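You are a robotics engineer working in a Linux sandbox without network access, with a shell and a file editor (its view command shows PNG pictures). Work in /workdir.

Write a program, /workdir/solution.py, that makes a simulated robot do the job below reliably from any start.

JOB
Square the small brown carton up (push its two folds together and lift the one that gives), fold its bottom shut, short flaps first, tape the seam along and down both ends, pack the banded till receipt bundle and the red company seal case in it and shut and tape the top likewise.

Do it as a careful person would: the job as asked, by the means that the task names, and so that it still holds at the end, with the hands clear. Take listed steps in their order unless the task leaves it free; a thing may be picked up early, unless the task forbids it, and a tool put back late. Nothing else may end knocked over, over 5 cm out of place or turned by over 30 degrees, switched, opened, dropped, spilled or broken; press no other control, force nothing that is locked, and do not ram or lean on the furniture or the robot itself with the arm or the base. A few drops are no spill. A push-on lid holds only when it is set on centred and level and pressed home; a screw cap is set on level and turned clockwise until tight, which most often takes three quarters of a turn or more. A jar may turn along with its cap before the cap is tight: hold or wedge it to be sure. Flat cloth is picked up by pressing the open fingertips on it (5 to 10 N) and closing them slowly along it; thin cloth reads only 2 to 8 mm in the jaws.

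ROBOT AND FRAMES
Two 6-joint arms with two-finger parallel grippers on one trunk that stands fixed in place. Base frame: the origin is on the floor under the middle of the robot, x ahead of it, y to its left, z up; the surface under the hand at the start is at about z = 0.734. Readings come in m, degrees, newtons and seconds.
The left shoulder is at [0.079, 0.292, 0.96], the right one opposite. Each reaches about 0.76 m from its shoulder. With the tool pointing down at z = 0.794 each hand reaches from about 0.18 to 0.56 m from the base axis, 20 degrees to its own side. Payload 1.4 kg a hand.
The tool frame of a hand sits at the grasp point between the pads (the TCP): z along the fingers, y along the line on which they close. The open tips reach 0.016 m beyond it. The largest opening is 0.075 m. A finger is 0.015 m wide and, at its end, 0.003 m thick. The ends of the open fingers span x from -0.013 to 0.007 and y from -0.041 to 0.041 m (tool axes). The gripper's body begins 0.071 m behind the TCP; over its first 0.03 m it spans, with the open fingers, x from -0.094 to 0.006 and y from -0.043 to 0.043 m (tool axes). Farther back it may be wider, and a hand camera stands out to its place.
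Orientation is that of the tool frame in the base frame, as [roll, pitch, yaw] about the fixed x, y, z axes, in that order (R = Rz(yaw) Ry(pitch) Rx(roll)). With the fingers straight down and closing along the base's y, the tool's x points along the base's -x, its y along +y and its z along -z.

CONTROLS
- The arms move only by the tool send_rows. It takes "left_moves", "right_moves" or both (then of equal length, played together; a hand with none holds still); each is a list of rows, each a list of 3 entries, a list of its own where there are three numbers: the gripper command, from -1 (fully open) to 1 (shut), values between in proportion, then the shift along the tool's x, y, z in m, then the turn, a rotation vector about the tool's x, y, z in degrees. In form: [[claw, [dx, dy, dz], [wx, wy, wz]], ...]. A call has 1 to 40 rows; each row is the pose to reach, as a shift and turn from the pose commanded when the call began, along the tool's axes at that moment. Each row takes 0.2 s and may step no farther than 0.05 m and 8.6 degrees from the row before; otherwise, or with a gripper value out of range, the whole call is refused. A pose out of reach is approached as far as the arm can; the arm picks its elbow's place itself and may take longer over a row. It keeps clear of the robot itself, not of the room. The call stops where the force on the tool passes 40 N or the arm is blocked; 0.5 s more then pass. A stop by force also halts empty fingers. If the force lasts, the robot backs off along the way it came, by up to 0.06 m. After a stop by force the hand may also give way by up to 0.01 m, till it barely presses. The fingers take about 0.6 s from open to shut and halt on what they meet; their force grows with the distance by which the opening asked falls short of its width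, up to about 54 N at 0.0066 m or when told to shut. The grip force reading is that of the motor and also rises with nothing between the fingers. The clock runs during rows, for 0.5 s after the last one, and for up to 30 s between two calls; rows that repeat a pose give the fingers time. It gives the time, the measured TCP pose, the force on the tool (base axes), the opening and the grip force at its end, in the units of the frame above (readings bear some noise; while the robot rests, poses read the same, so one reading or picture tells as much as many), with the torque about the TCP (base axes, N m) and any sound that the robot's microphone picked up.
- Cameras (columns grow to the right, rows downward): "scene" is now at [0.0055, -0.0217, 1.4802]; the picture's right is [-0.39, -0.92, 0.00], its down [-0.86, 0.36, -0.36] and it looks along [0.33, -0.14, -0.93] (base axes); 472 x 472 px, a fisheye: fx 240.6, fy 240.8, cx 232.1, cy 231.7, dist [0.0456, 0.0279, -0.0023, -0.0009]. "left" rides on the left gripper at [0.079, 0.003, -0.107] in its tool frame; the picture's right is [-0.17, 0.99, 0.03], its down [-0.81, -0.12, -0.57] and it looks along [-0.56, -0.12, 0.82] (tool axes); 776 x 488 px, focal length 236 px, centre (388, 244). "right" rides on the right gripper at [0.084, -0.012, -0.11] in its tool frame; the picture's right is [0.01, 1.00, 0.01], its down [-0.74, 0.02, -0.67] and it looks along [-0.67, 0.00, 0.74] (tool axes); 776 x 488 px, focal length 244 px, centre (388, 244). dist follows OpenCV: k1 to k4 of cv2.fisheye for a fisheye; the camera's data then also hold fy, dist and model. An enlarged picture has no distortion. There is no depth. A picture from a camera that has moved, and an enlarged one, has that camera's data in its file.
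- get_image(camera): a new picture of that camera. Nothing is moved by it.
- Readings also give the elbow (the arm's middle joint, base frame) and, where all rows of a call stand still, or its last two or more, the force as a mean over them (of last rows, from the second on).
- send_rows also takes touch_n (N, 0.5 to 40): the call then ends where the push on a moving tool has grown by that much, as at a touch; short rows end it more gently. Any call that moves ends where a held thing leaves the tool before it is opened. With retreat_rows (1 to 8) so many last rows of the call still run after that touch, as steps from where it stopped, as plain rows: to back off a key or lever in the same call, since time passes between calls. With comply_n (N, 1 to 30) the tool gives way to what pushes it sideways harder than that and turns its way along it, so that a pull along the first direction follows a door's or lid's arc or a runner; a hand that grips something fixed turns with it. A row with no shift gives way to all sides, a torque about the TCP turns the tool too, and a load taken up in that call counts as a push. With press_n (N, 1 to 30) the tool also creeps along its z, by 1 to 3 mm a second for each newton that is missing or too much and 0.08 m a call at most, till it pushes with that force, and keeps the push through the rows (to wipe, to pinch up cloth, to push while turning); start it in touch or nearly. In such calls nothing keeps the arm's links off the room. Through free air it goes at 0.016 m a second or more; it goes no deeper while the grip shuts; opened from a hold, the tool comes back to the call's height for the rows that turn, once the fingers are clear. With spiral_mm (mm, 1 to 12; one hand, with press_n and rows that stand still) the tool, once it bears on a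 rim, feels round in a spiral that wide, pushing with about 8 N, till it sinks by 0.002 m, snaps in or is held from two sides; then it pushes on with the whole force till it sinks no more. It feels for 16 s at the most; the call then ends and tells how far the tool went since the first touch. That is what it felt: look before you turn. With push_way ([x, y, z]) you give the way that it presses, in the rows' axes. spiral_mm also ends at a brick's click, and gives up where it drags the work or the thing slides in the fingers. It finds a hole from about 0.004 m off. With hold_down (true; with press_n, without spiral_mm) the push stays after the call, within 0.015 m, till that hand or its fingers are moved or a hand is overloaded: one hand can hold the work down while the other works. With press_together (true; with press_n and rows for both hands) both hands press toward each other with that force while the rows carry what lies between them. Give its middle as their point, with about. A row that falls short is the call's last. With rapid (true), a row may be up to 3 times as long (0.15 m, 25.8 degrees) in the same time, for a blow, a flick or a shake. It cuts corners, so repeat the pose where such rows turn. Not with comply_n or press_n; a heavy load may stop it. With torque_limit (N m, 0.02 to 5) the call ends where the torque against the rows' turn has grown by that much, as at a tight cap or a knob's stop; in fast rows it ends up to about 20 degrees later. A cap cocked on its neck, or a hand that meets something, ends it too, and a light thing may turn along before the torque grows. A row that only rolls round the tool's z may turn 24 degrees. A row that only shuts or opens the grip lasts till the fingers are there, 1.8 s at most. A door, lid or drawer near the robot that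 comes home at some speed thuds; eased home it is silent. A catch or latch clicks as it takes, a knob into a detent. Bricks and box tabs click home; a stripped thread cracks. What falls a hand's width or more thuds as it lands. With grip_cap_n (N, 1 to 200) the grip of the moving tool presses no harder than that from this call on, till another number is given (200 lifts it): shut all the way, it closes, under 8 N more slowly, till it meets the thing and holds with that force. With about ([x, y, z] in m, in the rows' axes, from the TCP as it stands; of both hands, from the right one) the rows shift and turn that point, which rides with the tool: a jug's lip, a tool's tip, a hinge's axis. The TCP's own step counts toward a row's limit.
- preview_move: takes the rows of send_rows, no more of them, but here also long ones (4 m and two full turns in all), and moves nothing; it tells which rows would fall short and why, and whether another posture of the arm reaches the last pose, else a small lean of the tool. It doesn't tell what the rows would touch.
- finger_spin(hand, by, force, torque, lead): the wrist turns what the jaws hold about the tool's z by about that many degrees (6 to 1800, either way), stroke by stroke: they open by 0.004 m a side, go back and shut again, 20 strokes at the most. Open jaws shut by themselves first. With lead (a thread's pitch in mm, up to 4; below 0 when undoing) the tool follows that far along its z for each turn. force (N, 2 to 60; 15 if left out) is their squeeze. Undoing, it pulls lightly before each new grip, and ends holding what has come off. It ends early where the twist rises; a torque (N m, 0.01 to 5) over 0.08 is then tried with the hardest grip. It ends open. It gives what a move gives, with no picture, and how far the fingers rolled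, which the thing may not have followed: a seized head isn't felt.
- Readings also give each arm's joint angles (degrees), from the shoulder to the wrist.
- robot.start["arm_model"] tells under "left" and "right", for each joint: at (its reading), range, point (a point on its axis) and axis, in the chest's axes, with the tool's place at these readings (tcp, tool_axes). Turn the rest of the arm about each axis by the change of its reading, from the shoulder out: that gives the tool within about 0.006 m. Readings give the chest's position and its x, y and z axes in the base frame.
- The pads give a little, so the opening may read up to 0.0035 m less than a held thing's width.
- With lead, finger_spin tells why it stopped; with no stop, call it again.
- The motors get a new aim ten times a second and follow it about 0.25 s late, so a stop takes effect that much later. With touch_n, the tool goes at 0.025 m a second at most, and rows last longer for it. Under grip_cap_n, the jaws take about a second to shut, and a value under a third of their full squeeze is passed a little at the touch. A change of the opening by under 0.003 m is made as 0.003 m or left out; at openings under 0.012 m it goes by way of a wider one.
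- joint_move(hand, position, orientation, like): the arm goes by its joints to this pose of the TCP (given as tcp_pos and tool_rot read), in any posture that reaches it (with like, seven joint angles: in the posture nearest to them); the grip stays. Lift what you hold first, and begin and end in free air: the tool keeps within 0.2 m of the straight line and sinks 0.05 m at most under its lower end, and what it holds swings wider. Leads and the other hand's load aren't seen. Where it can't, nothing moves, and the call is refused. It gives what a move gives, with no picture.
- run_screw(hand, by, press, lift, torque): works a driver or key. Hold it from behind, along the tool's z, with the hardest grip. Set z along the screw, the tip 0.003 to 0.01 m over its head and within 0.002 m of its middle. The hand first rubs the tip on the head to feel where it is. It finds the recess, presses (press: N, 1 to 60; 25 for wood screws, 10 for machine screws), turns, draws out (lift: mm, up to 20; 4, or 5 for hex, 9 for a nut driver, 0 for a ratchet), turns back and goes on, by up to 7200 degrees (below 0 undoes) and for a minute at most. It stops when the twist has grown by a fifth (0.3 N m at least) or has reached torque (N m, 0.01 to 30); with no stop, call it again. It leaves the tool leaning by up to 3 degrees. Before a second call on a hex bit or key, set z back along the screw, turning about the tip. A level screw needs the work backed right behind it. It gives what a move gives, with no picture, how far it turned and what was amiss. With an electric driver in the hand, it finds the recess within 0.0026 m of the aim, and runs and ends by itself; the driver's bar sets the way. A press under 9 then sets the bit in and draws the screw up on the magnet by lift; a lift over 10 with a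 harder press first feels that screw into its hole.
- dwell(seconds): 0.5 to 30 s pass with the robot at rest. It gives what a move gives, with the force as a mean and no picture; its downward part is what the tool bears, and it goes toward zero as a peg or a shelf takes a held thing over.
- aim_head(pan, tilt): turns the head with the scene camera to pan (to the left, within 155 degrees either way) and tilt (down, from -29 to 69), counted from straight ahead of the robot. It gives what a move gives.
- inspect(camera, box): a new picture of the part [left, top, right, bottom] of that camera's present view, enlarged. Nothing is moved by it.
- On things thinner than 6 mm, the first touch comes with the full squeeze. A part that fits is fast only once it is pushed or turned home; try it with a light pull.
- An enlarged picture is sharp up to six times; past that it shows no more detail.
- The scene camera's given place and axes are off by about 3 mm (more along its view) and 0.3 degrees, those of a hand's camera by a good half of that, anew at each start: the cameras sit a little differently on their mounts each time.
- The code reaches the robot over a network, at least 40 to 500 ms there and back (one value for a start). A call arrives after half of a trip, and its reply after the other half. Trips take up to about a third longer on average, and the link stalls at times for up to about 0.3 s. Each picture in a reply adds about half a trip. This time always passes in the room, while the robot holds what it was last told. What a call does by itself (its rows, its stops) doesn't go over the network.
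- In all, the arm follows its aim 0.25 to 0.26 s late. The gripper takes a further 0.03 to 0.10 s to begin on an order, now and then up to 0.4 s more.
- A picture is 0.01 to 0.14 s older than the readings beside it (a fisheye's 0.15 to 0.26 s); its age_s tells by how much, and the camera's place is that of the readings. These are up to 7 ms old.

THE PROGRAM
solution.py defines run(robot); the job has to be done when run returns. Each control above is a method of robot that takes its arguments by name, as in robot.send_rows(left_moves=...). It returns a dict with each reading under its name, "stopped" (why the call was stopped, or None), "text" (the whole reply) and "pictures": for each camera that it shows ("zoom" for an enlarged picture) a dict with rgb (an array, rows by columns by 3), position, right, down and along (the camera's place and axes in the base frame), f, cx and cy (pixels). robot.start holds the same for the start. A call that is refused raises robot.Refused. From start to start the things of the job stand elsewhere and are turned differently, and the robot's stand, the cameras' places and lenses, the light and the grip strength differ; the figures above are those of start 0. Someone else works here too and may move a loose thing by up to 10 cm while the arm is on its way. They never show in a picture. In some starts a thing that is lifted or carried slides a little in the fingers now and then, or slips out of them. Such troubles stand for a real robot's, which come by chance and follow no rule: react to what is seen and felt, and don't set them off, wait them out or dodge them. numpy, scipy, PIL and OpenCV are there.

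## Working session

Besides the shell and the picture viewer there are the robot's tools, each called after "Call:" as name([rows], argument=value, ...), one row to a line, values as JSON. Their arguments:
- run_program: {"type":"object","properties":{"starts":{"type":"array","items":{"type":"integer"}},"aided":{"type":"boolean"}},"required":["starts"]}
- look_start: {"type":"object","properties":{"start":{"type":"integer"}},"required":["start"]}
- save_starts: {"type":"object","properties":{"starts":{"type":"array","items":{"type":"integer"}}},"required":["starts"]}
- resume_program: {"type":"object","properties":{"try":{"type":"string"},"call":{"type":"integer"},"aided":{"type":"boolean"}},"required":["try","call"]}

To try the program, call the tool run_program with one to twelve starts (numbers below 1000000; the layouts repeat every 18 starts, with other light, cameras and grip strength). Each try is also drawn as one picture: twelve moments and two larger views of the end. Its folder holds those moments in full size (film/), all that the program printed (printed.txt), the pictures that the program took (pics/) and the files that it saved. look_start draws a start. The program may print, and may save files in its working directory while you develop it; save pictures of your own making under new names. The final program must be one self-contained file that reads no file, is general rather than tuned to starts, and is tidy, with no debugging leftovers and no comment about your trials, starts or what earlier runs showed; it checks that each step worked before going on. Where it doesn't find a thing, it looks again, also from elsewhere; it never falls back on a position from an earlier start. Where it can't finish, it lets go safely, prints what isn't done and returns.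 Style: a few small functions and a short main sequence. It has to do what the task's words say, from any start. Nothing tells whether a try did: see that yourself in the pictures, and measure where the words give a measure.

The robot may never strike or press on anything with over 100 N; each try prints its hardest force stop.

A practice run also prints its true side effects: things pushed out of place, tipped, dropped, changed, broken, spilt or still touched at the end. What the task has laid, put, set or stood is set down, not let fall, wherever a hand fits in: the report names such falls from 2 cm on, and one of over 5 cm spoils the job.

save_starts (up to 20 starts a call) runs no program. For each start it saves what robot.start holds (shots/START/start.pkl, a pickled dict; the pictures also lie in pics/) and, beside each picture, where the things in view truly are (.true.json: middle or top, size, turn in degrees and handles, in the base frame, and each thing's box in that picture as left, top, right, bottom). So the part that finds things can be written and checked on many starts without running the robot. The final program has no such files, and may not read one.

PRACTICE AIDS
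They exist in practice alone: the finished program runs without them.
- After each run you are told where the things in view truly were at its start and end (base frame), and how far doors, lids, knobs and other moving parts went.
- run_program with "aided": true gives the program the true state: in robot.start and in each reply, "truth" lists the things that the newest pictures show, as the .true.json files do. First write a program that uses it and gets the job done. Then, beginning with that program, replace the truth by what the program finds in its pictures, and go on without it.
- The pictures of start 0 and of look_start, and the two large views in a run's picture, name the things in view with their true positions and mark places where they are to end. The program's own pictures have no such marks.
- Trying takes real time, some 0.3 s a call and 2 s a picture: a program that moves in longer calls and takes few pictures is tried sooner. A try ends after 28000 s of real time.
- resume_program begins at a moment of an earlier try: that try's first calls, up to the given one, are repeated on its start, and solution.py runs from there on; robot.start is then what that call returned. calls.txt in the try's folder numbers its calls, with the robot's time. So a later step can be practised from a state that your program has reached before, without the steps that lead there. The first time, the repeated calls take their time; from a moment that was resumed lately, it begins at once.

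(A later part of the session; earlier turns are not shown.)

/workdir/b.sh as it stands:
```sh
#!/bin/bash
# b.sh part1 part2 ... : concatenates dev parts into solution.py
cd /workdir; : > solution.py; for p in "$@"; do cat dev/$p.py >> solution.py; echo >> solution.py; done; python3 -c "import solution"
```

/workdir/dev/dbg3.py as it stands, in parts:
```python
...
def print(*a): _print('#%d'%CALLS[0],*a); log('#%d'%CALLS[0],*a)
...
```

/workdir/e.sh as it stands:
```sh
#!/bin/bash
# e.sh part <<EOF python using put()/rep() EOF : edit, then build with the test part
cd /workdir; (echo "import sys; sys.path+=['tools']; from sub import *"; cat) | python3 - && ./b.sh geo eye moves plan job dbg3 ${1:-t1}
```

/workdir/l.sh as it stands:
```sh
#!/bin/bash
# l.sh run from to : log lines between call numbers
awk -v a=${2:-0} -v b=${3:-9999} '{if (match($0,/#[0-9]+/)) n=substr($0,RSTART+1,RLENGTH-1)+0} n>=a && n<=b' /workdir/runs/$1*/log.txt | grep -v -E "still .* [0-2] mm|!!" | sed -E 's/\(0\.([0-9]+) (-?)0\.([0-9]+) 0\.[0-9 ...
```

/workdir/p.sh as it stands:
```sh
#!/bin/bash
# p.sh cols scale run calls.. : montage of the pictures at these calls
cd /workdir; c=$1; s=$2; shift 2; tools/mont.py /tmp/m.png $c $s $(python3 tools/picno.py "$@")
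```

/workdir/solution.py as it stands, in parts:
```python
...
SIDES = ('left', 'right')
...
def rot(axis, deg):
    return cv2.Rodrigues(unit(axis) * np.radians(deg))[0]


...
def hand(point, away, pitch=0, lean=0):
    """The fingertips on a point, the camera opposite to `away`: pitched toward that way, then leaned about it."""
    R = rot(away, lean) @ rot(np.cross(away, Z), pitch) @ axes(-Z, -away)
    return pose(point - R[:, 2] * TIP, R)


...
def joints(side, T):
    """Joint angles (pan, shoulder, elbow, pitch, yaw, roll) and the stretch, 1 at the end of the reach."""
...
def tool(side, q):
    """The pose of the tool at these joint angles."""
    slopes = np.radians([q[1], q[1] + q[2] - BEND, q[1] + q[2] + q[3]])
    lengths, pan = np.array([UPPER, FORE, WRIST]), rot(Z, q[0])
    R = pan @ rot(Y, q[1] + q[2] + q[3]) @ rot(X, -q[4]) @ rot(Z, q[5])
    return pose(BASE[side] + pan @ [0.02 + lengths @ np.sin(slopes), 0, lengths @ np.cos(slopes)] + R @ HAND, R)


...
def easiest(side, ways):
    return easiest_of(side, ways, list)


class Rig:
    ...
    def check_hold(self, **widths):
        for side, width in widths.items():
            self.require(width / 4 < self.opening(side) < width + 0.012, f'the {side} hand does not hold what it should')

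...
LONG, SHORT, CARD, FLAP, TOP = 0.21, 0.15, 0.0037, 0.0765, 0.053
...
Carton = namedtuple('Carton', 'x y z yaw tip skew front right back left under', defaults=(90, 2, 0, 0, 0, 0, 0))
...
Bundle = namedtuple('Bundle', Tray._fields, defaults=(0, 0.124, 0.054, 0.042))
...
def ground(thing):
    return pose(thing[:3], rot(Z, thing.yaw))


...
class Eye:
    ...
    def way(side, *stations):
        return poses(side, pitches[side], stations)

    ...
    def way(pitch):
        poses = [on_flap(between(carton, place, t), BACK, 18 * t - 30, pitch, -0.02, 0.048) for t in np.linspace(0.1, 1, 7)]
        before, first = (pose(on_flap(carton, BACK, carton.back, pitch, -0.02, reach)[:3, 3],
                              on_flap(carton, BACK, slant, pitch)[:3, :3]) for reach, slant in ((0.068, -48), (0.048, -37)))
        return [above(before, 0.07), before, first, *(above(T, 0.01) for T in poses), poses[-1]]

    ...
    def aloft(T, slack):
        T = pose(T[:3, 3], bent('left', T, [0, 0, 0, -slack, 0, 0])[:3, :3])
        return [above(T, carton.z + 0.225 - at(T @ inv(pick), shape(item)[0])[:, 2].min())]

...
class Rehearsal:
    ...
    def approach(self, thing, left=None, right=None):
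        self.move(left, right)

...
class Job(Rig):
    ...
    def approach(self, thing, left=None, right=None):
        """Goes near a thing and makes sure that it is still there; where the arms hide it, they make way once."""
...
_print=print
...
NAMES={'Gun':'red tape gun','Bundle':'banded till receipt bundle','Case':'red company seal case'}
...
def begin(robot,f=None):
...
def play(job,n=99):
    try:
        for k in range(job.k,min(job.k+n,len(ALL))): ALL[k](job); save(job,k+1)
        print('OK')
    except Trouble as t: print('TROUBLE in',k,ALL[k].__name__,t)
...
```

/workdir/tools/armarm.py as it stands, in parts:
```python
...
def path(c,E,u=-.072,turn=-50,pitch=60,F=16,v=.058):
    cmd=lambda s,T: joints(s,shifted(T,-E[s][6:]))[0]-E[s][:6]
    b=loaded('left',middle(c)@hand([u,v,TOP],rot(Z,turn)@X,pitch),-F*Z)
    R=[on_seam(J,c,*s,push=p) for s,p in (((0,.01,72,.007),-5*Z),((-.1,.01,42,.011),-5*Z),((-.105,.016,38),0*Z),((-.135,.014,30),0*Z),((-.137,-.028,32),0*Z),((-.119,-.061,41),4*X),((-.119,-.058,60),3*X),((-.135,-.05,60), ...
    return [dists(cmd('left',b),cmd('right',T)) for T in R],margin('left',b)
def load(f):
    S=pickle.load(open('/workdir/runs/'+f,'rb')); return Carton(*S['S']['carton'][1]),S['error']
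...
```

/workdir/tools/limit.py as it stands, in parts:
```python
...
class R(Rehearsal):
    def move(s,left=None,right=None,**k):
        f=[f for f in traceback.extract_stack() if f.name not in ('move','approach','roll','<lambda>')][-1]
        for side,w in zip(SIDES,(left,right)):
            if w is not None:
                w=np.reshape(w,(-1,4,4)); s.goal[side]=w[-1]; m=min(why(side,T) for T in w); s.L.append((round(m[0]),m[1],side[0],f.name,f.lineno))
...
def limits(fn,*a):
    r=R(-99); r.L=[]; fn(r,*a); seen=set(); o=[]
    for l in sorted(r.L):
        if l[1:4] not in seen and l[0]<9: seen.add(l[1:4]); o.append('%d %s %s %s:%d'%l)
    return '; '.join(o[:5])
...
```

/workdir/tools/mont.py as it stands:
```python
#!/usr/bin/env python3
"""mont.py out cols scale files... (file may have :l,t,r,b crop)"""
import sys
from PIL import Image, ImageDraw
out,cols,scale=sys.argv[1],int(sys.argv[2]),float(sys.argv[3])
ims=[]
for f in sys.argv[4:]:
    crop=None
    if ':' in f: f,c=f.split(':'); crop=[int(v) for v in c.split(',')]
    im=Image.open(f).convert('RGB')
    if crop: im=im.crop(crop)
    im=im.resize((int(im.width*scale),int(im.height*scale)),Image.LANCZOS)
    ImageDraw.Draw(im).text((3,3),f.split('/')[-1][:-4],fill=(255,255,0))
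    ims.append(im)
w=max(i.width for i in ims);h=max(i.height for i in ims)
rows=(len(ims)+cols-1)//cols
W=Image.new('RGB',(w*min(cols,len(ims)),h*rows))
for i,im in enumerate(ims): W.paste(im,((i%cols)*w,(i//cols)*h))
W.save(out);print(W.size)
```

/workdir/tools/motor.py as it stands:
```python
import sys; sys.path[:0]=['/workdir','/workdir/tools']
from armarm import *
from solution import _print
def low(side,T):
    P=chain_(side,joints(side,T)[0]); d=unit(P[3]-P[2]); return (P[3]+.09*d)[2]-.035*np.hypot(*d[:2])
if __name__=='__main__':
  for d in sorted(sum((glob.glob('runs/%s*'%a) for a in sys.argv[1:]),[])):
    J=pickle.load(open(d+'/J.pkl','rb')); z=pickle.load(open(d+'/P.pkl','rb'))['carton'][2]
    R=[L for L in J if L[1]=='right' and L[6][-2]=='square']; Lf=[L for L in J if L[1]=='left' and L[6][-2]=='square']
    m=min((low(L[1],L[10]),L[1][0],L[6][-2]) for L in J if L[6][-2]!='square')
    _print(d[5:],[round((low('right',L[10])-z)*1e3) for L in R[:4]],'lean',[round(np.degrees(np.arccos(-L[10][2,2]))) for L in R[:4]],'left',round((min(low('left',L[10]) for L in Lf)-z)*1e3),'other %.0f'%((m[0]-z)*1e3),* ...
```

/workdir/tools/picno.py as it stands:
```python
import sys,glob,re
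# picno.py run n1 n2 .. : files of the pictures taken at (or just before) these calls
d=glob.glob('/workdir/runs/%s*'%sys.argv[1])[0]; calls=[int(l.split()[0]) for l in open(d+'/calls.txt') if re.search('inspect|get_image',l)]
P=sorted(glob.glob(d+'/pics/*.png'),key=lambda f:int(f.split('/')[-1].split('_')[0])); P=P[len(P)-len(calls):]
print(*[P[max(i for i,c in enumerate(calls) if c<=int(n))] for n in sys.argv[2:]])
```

View /tmp/m.png

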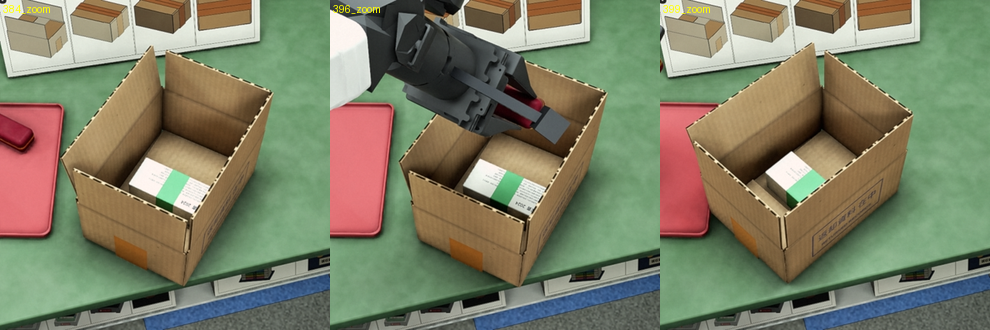

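```bash
cd /workdir && cat > tools/packs.py <<'E'
import sys; sys.path[:0]=['/workdir','/workdir/tools']
from solution import *
from solution import _print
for d in sorted(sum((glob.glob('runs/%s*'%a) for a in sys.argv[1:]),[])):
    J=[L for L in pickle.load(open(d+'/J.pkl','rb')) if L[1]=='left']; o=[]; sw=0
    for L in J:
        if L[6][-3:-1]==['pick_up','take']: P=L[10]; sw=0
        if L[6][0]=='pack' and L[6][-2]=='swing': sw+=1
        if L[6][-2:]==['pack','grip']:
            up=rot(Z,45)@L[10][:3,:3]@P[:3,:3].T@Z; o.append('pick p%.0f l%.0f hand %.0f item u%.0f v%.0f sw%d'%(*np.degrees(np.arcsin([-P[2,0],P[2,1],L[10][2,1],up[0],up[1]])),sw))
    _print(d[5:],' | '.join(o))
E
python3 tools/packs.py 094 095
```

```text
094_start10 pick p-10 l0 hand -16 item u-17 v0 sw1 | pick p-10 l0 hand -17 item u-18 v-0 sw1
094_start13 pick p0 l-0 hand -16 item u-15 v11 sw1 | pick p-10 l-0 hand -17 item u-17 v0 sw1
094_start14 pick p-10 l0 hand -16 item u-17 v1 sw1 | pick p-10 l0 hand -17 item u-17 v-0 sw1
094_start15 pick p-10 l-1 hand -20 item u-19 v1 sw1 | pick p-10 l-0 hand -20 item u-20 v1 sw1
094_start3 pick p-10 l0 hand -18 item u-18 v-0 sw1 | pick p-10 l0 hand -19 item u-19 v0 sw1
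094_start5 pick p-10 l-0 hand -16 item u-16 v1 sw1 | pick p0 l0 hand -20 item u-19 v11 sw1
094_start7 
094_start9 pick p-10 l0 hand -20 item u-20 v0 sw1 | pick p-10 l0 hand -19 item u-19 v-0 sw1
095_start16 pick p-10 l-0 hand -18 item u-18 v0 sw1 | pick p0 l0 hand -20 item u-20 v10 sw1
095_start20 pick p-10 l-0 hand -15 item u-14 v0 sw1 | pick p-10 l0 hand -17 item u-17 v0 sw1
095_start24 pick p-10 l0 hand -23 item u-23 v1 sw1 | pick p-10 l26 hand -21 item u-47 v0 sw1
095_start25 pick p0 l0 hand -21 item u-21 v11 sw1 | pick p0 l0 hand -19 item u-19 v11 sw1
095_start31 pick p0 l0 hand -18 item u-18 v11 sw1 | pick p-10 l-0 hand -19 item u-19 v-1 sw1
095_start35 pick p-10 l-0 hand -17 item u-16 v-0 sw1 | pick p-10 l-1 hand -19 item u-18 v0 sw1
```

```bash
cd /workdir && ./l.sh 095_start31 268 296 | cut -c1-120 | grep -v "0 90"; python3 - <<'E'
import pickle,numpy as np
for L in pickle.load(open('/workdir/runs/095_start31/J.pkl','rb')):
    if 272<=L[0]<=292 and L[1]=='left': print(L[0],L[6][-2:],'op %.1f'%(L[8]*1000),((L[10]-L[9])[:3,3]*1000).round())
E
./p.sh 3 0.8 095_start31 279 284 290
```

```text
 #268 see 0.74 (462 127 161 0.123 0.052 0.042) | ([0.457, 0.126, 0.772], 161.0, 74)
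 #273 hand 0.62 (463 126 341 0.126 0.049 0.042) [ 1. -1. 0.] l e[ 2 -1 0] F[-12 5 -1] FTF=-11 RBF=94 RW=87 [ 0.431 -0.14
 item ('banded', array([ 5., -12., 22.]), 94.0, 90) ('red co', array([-151., 308., 9.]), 130.0, 0)
 lane 0.29
 #287 see 0.90 (536 185 85 0.087 0.033 0.028) | ([0.539, 0.186, 0.755], -95.0, 0)
 #292 hand 1.00 (541 183 86 0.083 0.030 0.027) [-2. -5. 0.] l e[3 1 2] F[-13 2 0] FTF=-11 RBF=93 RW=87 [ 0.43 -0.141 0.7
274 ['pick_up', 'move'] op 74.6 [ 0.  0. -1.]
275 ['take', 'grip'] op 40.6 [ 1. -1. -1.]
276 ['pack', 'move'] op 40.6 [ 0.  0. -4.]
277 ['swing', 'move'] op 40.6 [ -4.   4. -11.]
279 ['pack', 'move'] op 40.6 [-3.  4. -4.]
280 ['pack', 'grip'] op 62.4 [ 1. -1.  2.]
281 ['pack', 'move'] op 62.4 [ 2.  4. -3.]
282 ['swing', 'move'] op 62.4 [-0.  1.  2.]
289 ['swing', 'move'] op 62.4 [3. 1. 2.]
(1131, 377)
```

View /tmp/m.png

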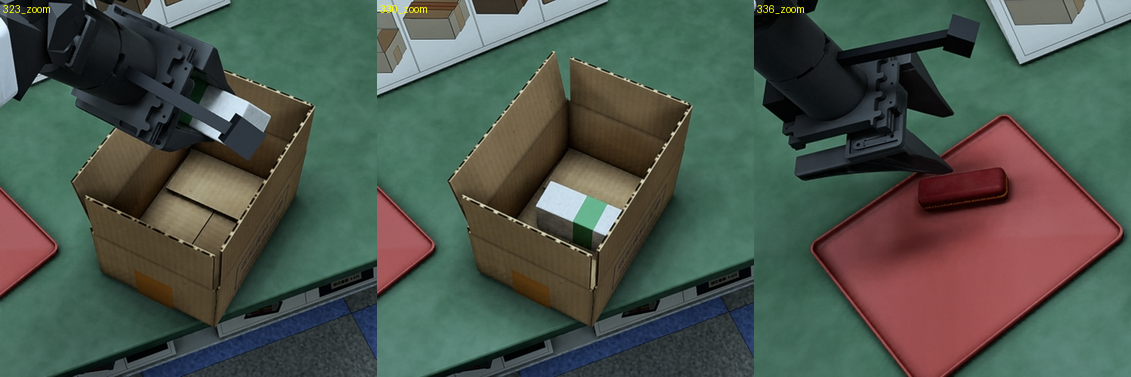

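```bash
cd /workdir && ls runs/095_start31/S*.pkl | tr '\n' ' '
cat > dev/t1.py <<'E'
def run(robot):
    job=begin(robot,'095_start31/S80.pkl'); play(job,3)
E
./e.sh t1 <<'E'
rep('moves','''    G, diagonal = ground(carton), X * LONG + rot(Y, -skew) @ X * SHORT
''','''    G, wall = ground(carton), rot(Y, -skew) @ X
    diagonal, climb = X * LONG + wall * SHORT, wall * np.interp(skew, [48, 100], [0, 0.04])
''','''"""The fingertips against the fold on their own side of the lying carton."""''','''"""The fingertips against the fold on their own side. The left ones climb the wall, to keep the wrist above the goods."""''',
'hand(fold + [-out - 0.002, 0, 0.003 + up], Y, pitch, -np.interp(skew, [30, 110], [35, 52]))','hand(fold + climb + [-out - 0.002, 0, 0.003 + up], Y, pitch, -np.interp(skew, [48, 115], [35, 50]))',
'Y, pitch, 52), -push','Y, pitch, 47), -push','right=0.0045','right=0.005',
'''place._replace(yaw=place.yaw - 35, skew=142)''','''place._replace(y=place.y - 0.05, yaw=place.yaw - 35, skew=142)''',
'''    lifted, over = (easiest('left', (aloft(T, slack) for slack in range(0, 31, 5)))[0] for T in (hover, mouth))
    job.move(left=[hover, lifted], speed=0.1)
    try:
        job.approach(carton, left=over)
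    except Trouble:
        job.check_hold(left=item.width)
        job.move(left=[lifted, hover, pick], speed=0.08)
''','''    *way, over = (easiest('left', (aloft(T, slack) for slack in range(0, 31, 5)))[0] for T in arc('left', hover, mouth))
    job.move(left=[hover, *way], speed=0.12)
    try:
        job.approach(carton, left=over)
    except Trouble:
        job.check_hold(left=item.width)
        job.move(left=[*way[::-1], hover, pick], speed=0.08)
''')
rep('geo','''        ends = {s: (joints(s, self.goal[s])[0], joints(s, T)[0]) for s, T in zip(SIDES, (left, right)) if T is not None}
        shares = [*np.linspace(0.12, 0.95, 8), 0.98, 0.993, 1]
        self.move(**{s: [tool(s, a + t * (b - a)) for t in shares] for s, (a, b) in ends.items()}, speed=0.22, spin=40)''',
'''        self.move(**{s: arc(s, self.goal[s], T)[1:] for s, T in zip(SIDES, (left, right)) if T is not None}, speed=0.22, spin=40)''',
'by the joints, slowing down at the end."""','by the joints."""',
'''def margin(side, T):''','''def arc(side, A, B):
    """Poses from one to the other with all joints turning evenly; they crowd at the end, for a soft stop."""
    a, b = joints(side, A)[0], joints(side, B)[0]
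    return [tool(side, a + t * (b - a)) for t in (*np.linspace(0, 0.95, 9), 0.98, 0.993, 1)]


def margin(side, T):''')
rep('dbg3',"('outgoing goods tray','carton leaflet'):","('outgoing goods tray','carton leaflet')+((NAMES['Bundle'],NAMES['Case']) if JOB and not JOB[0].eye.red else ()):")
E
python3 - <<'E'
import sys; sys.path[:0]=['/workdir','/workdir/tools']
from limit import *
from solution import _print
for x,y,yaw in ((.42,-.14,-45),(.44,-.14,-45),(.43,-.16,-45),(.42,-.17,-49)):
    p=Carton(x,y,.734,yaw,0,90); _print(limits(true_up,p._replace(skew=55),p),'|',limits(pack,Bundle(.4,.2,.734),p._replace(under=90),.01))
E
```

```text
runs/095_start31/S100.pkl runs/095_start31/S111.pkl runs/095_start31/S122.pkl runs/095_start31/S194.pkl runs/095_start31/S243.pkl runs/095_start31/S251.pkl runs/095_start31/S262.pkl runs/095_start31/S303.pkl runs/095_start31/S375.pkl runs/095_start31/S424.pkl runs/095_start31/S438.pkl runs/095_start31/S82.pkl  | 
 | 
 | 
 | 
```

```bash
cd /workdir && wc dev/*.py solution.py && cat dev/t1.py && cat e.sh b.sh l.sh
```

```text
     1      3     35 dev/all.py
   247   1375  10033 dev/base.py
    18     71   1541 dev/c1.py
    15     62   1034 dev/c2.py
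    63    288   3399 dev/dbg.py
    26    123   1372 dev/dbg2.py
    95    540   7310 dev/dbg3.py
    15     40   1076 dev/e1.py
    25     93   1472 dev/e10.py
    33     94   2088 dev/e11.py
    36    101   2239 dev/e12.py
    28     69   1796 dev/e13.py
    29     51   1648 dev/e14.py
    21     56   1341 dev/e15.py
    28     89   2195 dev/e16.py
    23     79   1629 dev/e17.py
    18     50   1075 dev/e18.py
    22     75   1741 dev/e19.py
    41    102   2169 dev/e2.py
    27    119   2296 dev/e20.py
    24     58   1509 dev/e3.py
    30    113   1618 dev/e4.py
    29    111   1839 dev/e5.py
    25     89   1546 dev/e6.py
    19     42   1034 dev/e7.py
    27     97   1573 dev/e8.py
    29     90   1768 dev/e9.py
   420   2415  19604 dev/eye.py
   264   1460  11819 dev/eye_old.py
   278   1475  10998 dev/geo.py
   220   1213   8927 dev/geo_old.py
    11     21    497 dev/gunlib.py
   280   1041  10222 dev/job.py
   332   2148  17080 dev/moves.py
   126    563   5074 dev/plan.py
     2      4     72 dev/t1.py
    13     55   1156 dev/t2.py
    16     44   1200 dev/t_sq.py
     6     17    624 dev/t_tape.py
  1540   8186  70367 solution.py
  4502  22722 216016 total
def run(robot):
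    job=begin(robot,'095_start31/S80.pkl'); play(job,3)
#!/bin/bash
# e.sh part <<EOF python using put()/rep() EOF : edit, then build with the test part
cd /workdir; (echo "import sys; sys.path+=['tools']; from sub import *"; cat) | python3 - && ./b.sh geo eye moves plan job dbg3 ${1:-t1}
#!/bin/bash
# b.sh part1 part2 ... : concatenates dev parts into solution.py
cd /workdir; : > solution.py; for p in "$@"; do cat dev/$p.py >> solution.py; echo >> solution.py; done; python3 -c "import solution"
#!/bin/bash
# l.sh run from to : log lines between call numbers
awk -v a=${2:-0} -v b=${3:-9999} '{if (match($0,/#[0-9]+/)) n=substr($0,RSTART+1,RLENGTH-1)+0} n>=a && n<=b' /workdir/runs/$1*/log.txt | grep -v -E "still .* [0-2] mm|!!" | sed -E 's/\(0\.([0-9]+) (-?)0\.([0-9]+) 0\.[0-9]+/(\1 \2\3/; s/ +/ /g; s/ t90//' | cut -c1-170
```

```bash
cd /workdir && cat dev/dbg3.py dev/all.py; ls runs | tail -20; ls runs/095_start31
```

```text
import re,pickle,time,os,glob,traceback
np.set_printoptions(precision=3, suppress=True, linewidth=200)
TRUTH={}; LOG=[]; CALLS=[0]; JOB=[]; OUT=[]
_print=print
def log(*a): OUT.append(' '.join(map(str,a))); open('log.txt','w').write('\n'.join(OUT)+'\n')
def print(*a): _print('#%d'%CALLS[0],*a); log('#%d'%CALLS[0],*a)
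class Spy:
    def __init__(s,r): s.r=r; s.start=r.start; s.Refused=r.Refused; s.note(r.start)
    def note(s,r):
        if r.get('truth'):
            s.fresh={t['name'].replace('small brown carton','c').strip():t for t in r['truth']}
            for n in ('outgoing goods tray','carton leaflet')+((NAMES['Bundle'],NAMES['Case']) if JOB and not JOB[0].eye.red else ()):
                if n in s.fresh:
                    if n in TRUTH and np.linalg.norm(d:=np.subtract(s.fresh[n]['centre'],TRUTH[n]['centre']))>.003: print('PUSHED',n[-7:],(d*1e3).round(),s.fresh[n]['yaw']-TRUTH[n]['yaw'],'since',TRUTH[n]['n'])
                    s.fresh[n]['n']=CALLS[0]
            TRUTH.update(s.fresh)
        h=''.join(re.findall('heard:(.*)',r.get('text','')))
        if h: (print if re.sub('rip|snap|[, ]','',h) else log)('   heard',h)
        return r
    def __getattr__(s,n):
        if n=='fresh': return {}
        def f(**k):
            r=getattr(s.r,n)(**k); CALLS[0]+=1; return s.note(r)
        return f
def errs(g,sides=SIDES):
    return ' '.join('%s e%s F%s'%(s[0],np.round((g.where(s)[:3,3]-g.goal[s][:3,3])*1000).astype(int),np.round(g.last[s+'_force']).astype(int)) for s in sides)
def short(t): return '('+' '.join('%.3f'%v if i<3 or (len(t)==7 and i>3) else '%.0f'%v for i,v in enumerate(t))+')'
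def brief():
    o=[]; T=JOB[0].robot.fresh
    for n,t in sorted(T.items()):
        if 'wall' in n and n!=max(k for k in T if 'wall' in k): continue
        if 'now' in t and 'flap' in n and (abs(t['now'])<3 or 'bottom' in n and JOB[0].carton and JOB[0].carton.under and abs(t['now']-90)<2): continue
        if 'now' in t: o.append('%s=%.0f' % (''.join(w[0] for w in n.split()[1:]).upper(), t['now']))
    for a,b in (('c','c back wall'),('c left wall','c right wall')):
        if a in T and b in T: o.append('%s y%s t%s'%((np.add(T[a]['centre'],T[b]['centre'])/2),T[a].get('yaw'),T[a].get('tilt'))); break
    return ' '.join(o)
NAMES={'Gun':'red tape gun','Bundle':'banded till receipt bundle','Case':'red company seal case'}
def note(kind,*a):
    if not JOB: return
    if kind=='place': log(' place %.0f'%a[0][0],short(a[0][1][:4]))
    if kind=='tips' and isinstance(a[0],Job): log('   tips',*[(at(inv(middle(a[2]))@a[0].where(s),Z*TIP)*1000).round() for s in SIDES],'aim',(at(inv(middle(a[2]))@a[1][0],Z*TIP)*1000).round(),'lead',*a[3][:,3:].round())
    if kind=='square' and isinstance(a[0],Job): log('   square',a[2],*[(tips(inv(ground(a[1]))@a[0].where(s))*1000).round() for s in SIDES],'span %.0f lag %.0f'%(span(*map(a[0].where,SIDES))*1000,span(a[0].where('right'),a[0].goal['right'])*1000))
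    if kind=='short': print('  !!',[l[:200] for l in a[0].split('\n') if 'short by' in l or 'stop' in l],[f.name+':%d'%f.lineno for f in traceback.extract_stack()[-6:-3]])
    if kind=='weight': log('   weight %.1f'%a[0].gun_weight,errs(a[0],['right']))
    if kind=='hand': log(' #%d hand %.2f'%(CALLS[0],a[0]),short(a[1]),(at(inv(ground(a[2])),a[1][:3])*1000).round(),errs(JOB[0],['left']),brief())
    if kind=='grip':
        g=JOB[0].robot.fresh.get('red tape gun'); G=JOB[0].where('right')@inv(WORK_GRIP); d=g and at(inv(G),[g['centre'],g['handles'][0]])
        log('   grip %.1f %.1f %.1f'%tuple(a[0]*[1e3,1e3,1]),'%.2f'%a[1],g and 'true %s droop %.1f'%((d[0]*1000).round(),np.degrees((d[1]-d[0])[2]/.094)))
    if kind=='item':
        F=JOB[0].robot.fresh; c=F.get('c inside') or F.get('c'); M=c and inv(pose(c.get('centre') or c.get('top'),rot(Z,c['yaw'])))
        if c: log('  item',*[(n[:6],(at(M,t['centre'])*1000).round(),(t['yaw']-c['yaw'])%180,t.get('tilt')) for n,t in F.items() if n in (NAMES['Bundle'],NAMES['Case'])])
    if kind=='lane': log('  lane',np.round(a[1],2))
    if kind=='still': log(' #%d still %.2f %.0f mm %.0f'%(CALLS[0],a[0],*np.multiply(gap(ground(a[1]),ground(a[2])),[1000,1])))
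    if kind=='survey':
        log(' survey %.2f'%a[3],short(a[0].carton[:4]),a[0].error); pickle.dump(dict(pics=a[2],truth=dict(TRUTH),wide=a[0].eye.wide,mount=a[0].eye.mount,place0=a[0].carton[:4]),open('D.pkl','wb'))
    if kind=='plan': pickle.dump(dict(p=a[0],carton=tuple(a[1]),gun=tuple(a[2]),truth=dict(TRUTH)),open('P.pkl','wb'))
    if kind=='find':
        p,gs,t,sh=a; T=JOB[0].robot.fresh.get(NAMES.get(type(t).__name__))
        log(' #%d see %.2f'%(CALLS[0],sh),short(t),'|',brief() if isinstance(t,Carton) else T and (T['centre'],T.get('yaw'),T.get('tilt')) or '')
        if sh<.7: LOG.append(dict(n=CALLS[0],p=p,guesses=[(type(g).__name__,tuple(g)) for g in gs],thing=(type(t).__name__,tuple(t)),share=sh,truth=dict(JOB[0].robot.fresh))); pickle.dump(LOG,open('L.pkl','wb'))
ALL=[s for v in STEPS.values() for s in v]
def save(job,k):
    S={k:(type(v).__name__,tuple(v)) for k,v in vars(job).items() if isinstance(v,tuple) and hasattr(v,'_fields')}
    pickle.dump(dict(k=k,S=S,w=job.gun_weight,error=job.error,eye={k:getattr(job.eye,k) for k in ('wide','mount','white','error','red')}),open('S%d.pkl'%CALLS[0],'wb')); log('=== #%d t=%.0f'%(CALLS[0],job.last['clock']),k,ALL[k].__name__ if k<len(ALL) else 'END')
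def begin(robot,f=None):
    robot=Spy(robot)
    if f is None: job=Job(robot); job.k=0
    else:
        job=Job.__new__(Job); Rig.__init__(job,robot); D=pickle.load(open('/workdir/runs/'+f,'rb')); job.error=D['error']; job.eye=Eye.__new__(Eye); vars(job.eye).update({'red':0,**D['eye']},rig=job,robot=robot); job.k=D.get('k'); job.gun_grip=WORK_GRIP; job.gun_weight=D.get('w',GUN_WEIGHT)
        for k,(t,v) in D['S'].items(): setattr(job,k,globals()[t](*v))
        for s in SIDES: job.goal[s]=job.where(s)
        CALLS[0]+=int(f.split('/S')[1][:-4])
    JOB.append(job); return job
def play(job,n=99):
    try:
        for k in range(job.k,min(job.k+n,len(ALL))): ALL[k](job); save(job,k+1)
        print('OK')
    except Trouble as t: print('TROUBLE in',k,ALL[k].__name__,t)
def watch(job,label='',sides=SIDES):
    job.eye.zoom(job.carton._replace(tip=0,skew=90,under=0),job.carton); log('  #%d'%CALLS[0],label,errs(job,sides),'op',*['%.1f'%(job.opening(s)*1000) for s in sides],brief())
def watching(job,every=None,fast=.2):
    mv=job.move
    def move(left=None,right=None,**k):
        W=[None if w is None else np.reshape(w,(-1,4,4)) for w in (left,right)]; n=max(len(w) for w in W if w is not None); slow=k.get('speed',.15)<fast; e=every if every and slow else n
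        for i in range(0,n,e):
            try: mv(*[None if w is None else w[i:i+e] for w in W],**k)
            finally:
                if slow: watch(job,sides=[s for s,w in zip(SIDES,W) if w is not None])
    job.move=move
LAGS=[]; _send=Rig.send
def _logged_send(s,aims):
    before={k:joints(k,s.reading(k))[0] for k in aims[0]}; _send(s,aims)
    for k in aims[0]: LAGS.append((CALLS[0],k,before[k],joints(k,s.sent[k])[0],joints(k,s.reading(k))[0],s.lead[k].copy(),[f.name for f in traceback.extract_stack()[-5:-1]],s.last[k+'_force'],s.opening(k),s.goal[k],s.where(k)))
    pickle.dump(LAGS,open('J.pkl','wb'))
Rig.send=_logged_send
def run(robot): play(begin(robot))
091_start2
091_start3
091_start5
091_start6
092_start5
093_start17
094_start10
094_start13
094_start14
094_start15
094_start3
094_start5
094_start7
094_start9
095_start16
095_start20
095_start24
095_start25
095_start31
095_start35
D.pkl
J.pkl
P.pkl
S100.pkl
S111.pkl
S122.pkl
S194.pkl
S243.pkl
S251.pkl
S262.pkl
S303.pkl
S375.pkl
S424.pkl
S438.pkl
S82.pkl
calls.txt
film
film.png
log.txt
pics
printed.txt
solution.py
```

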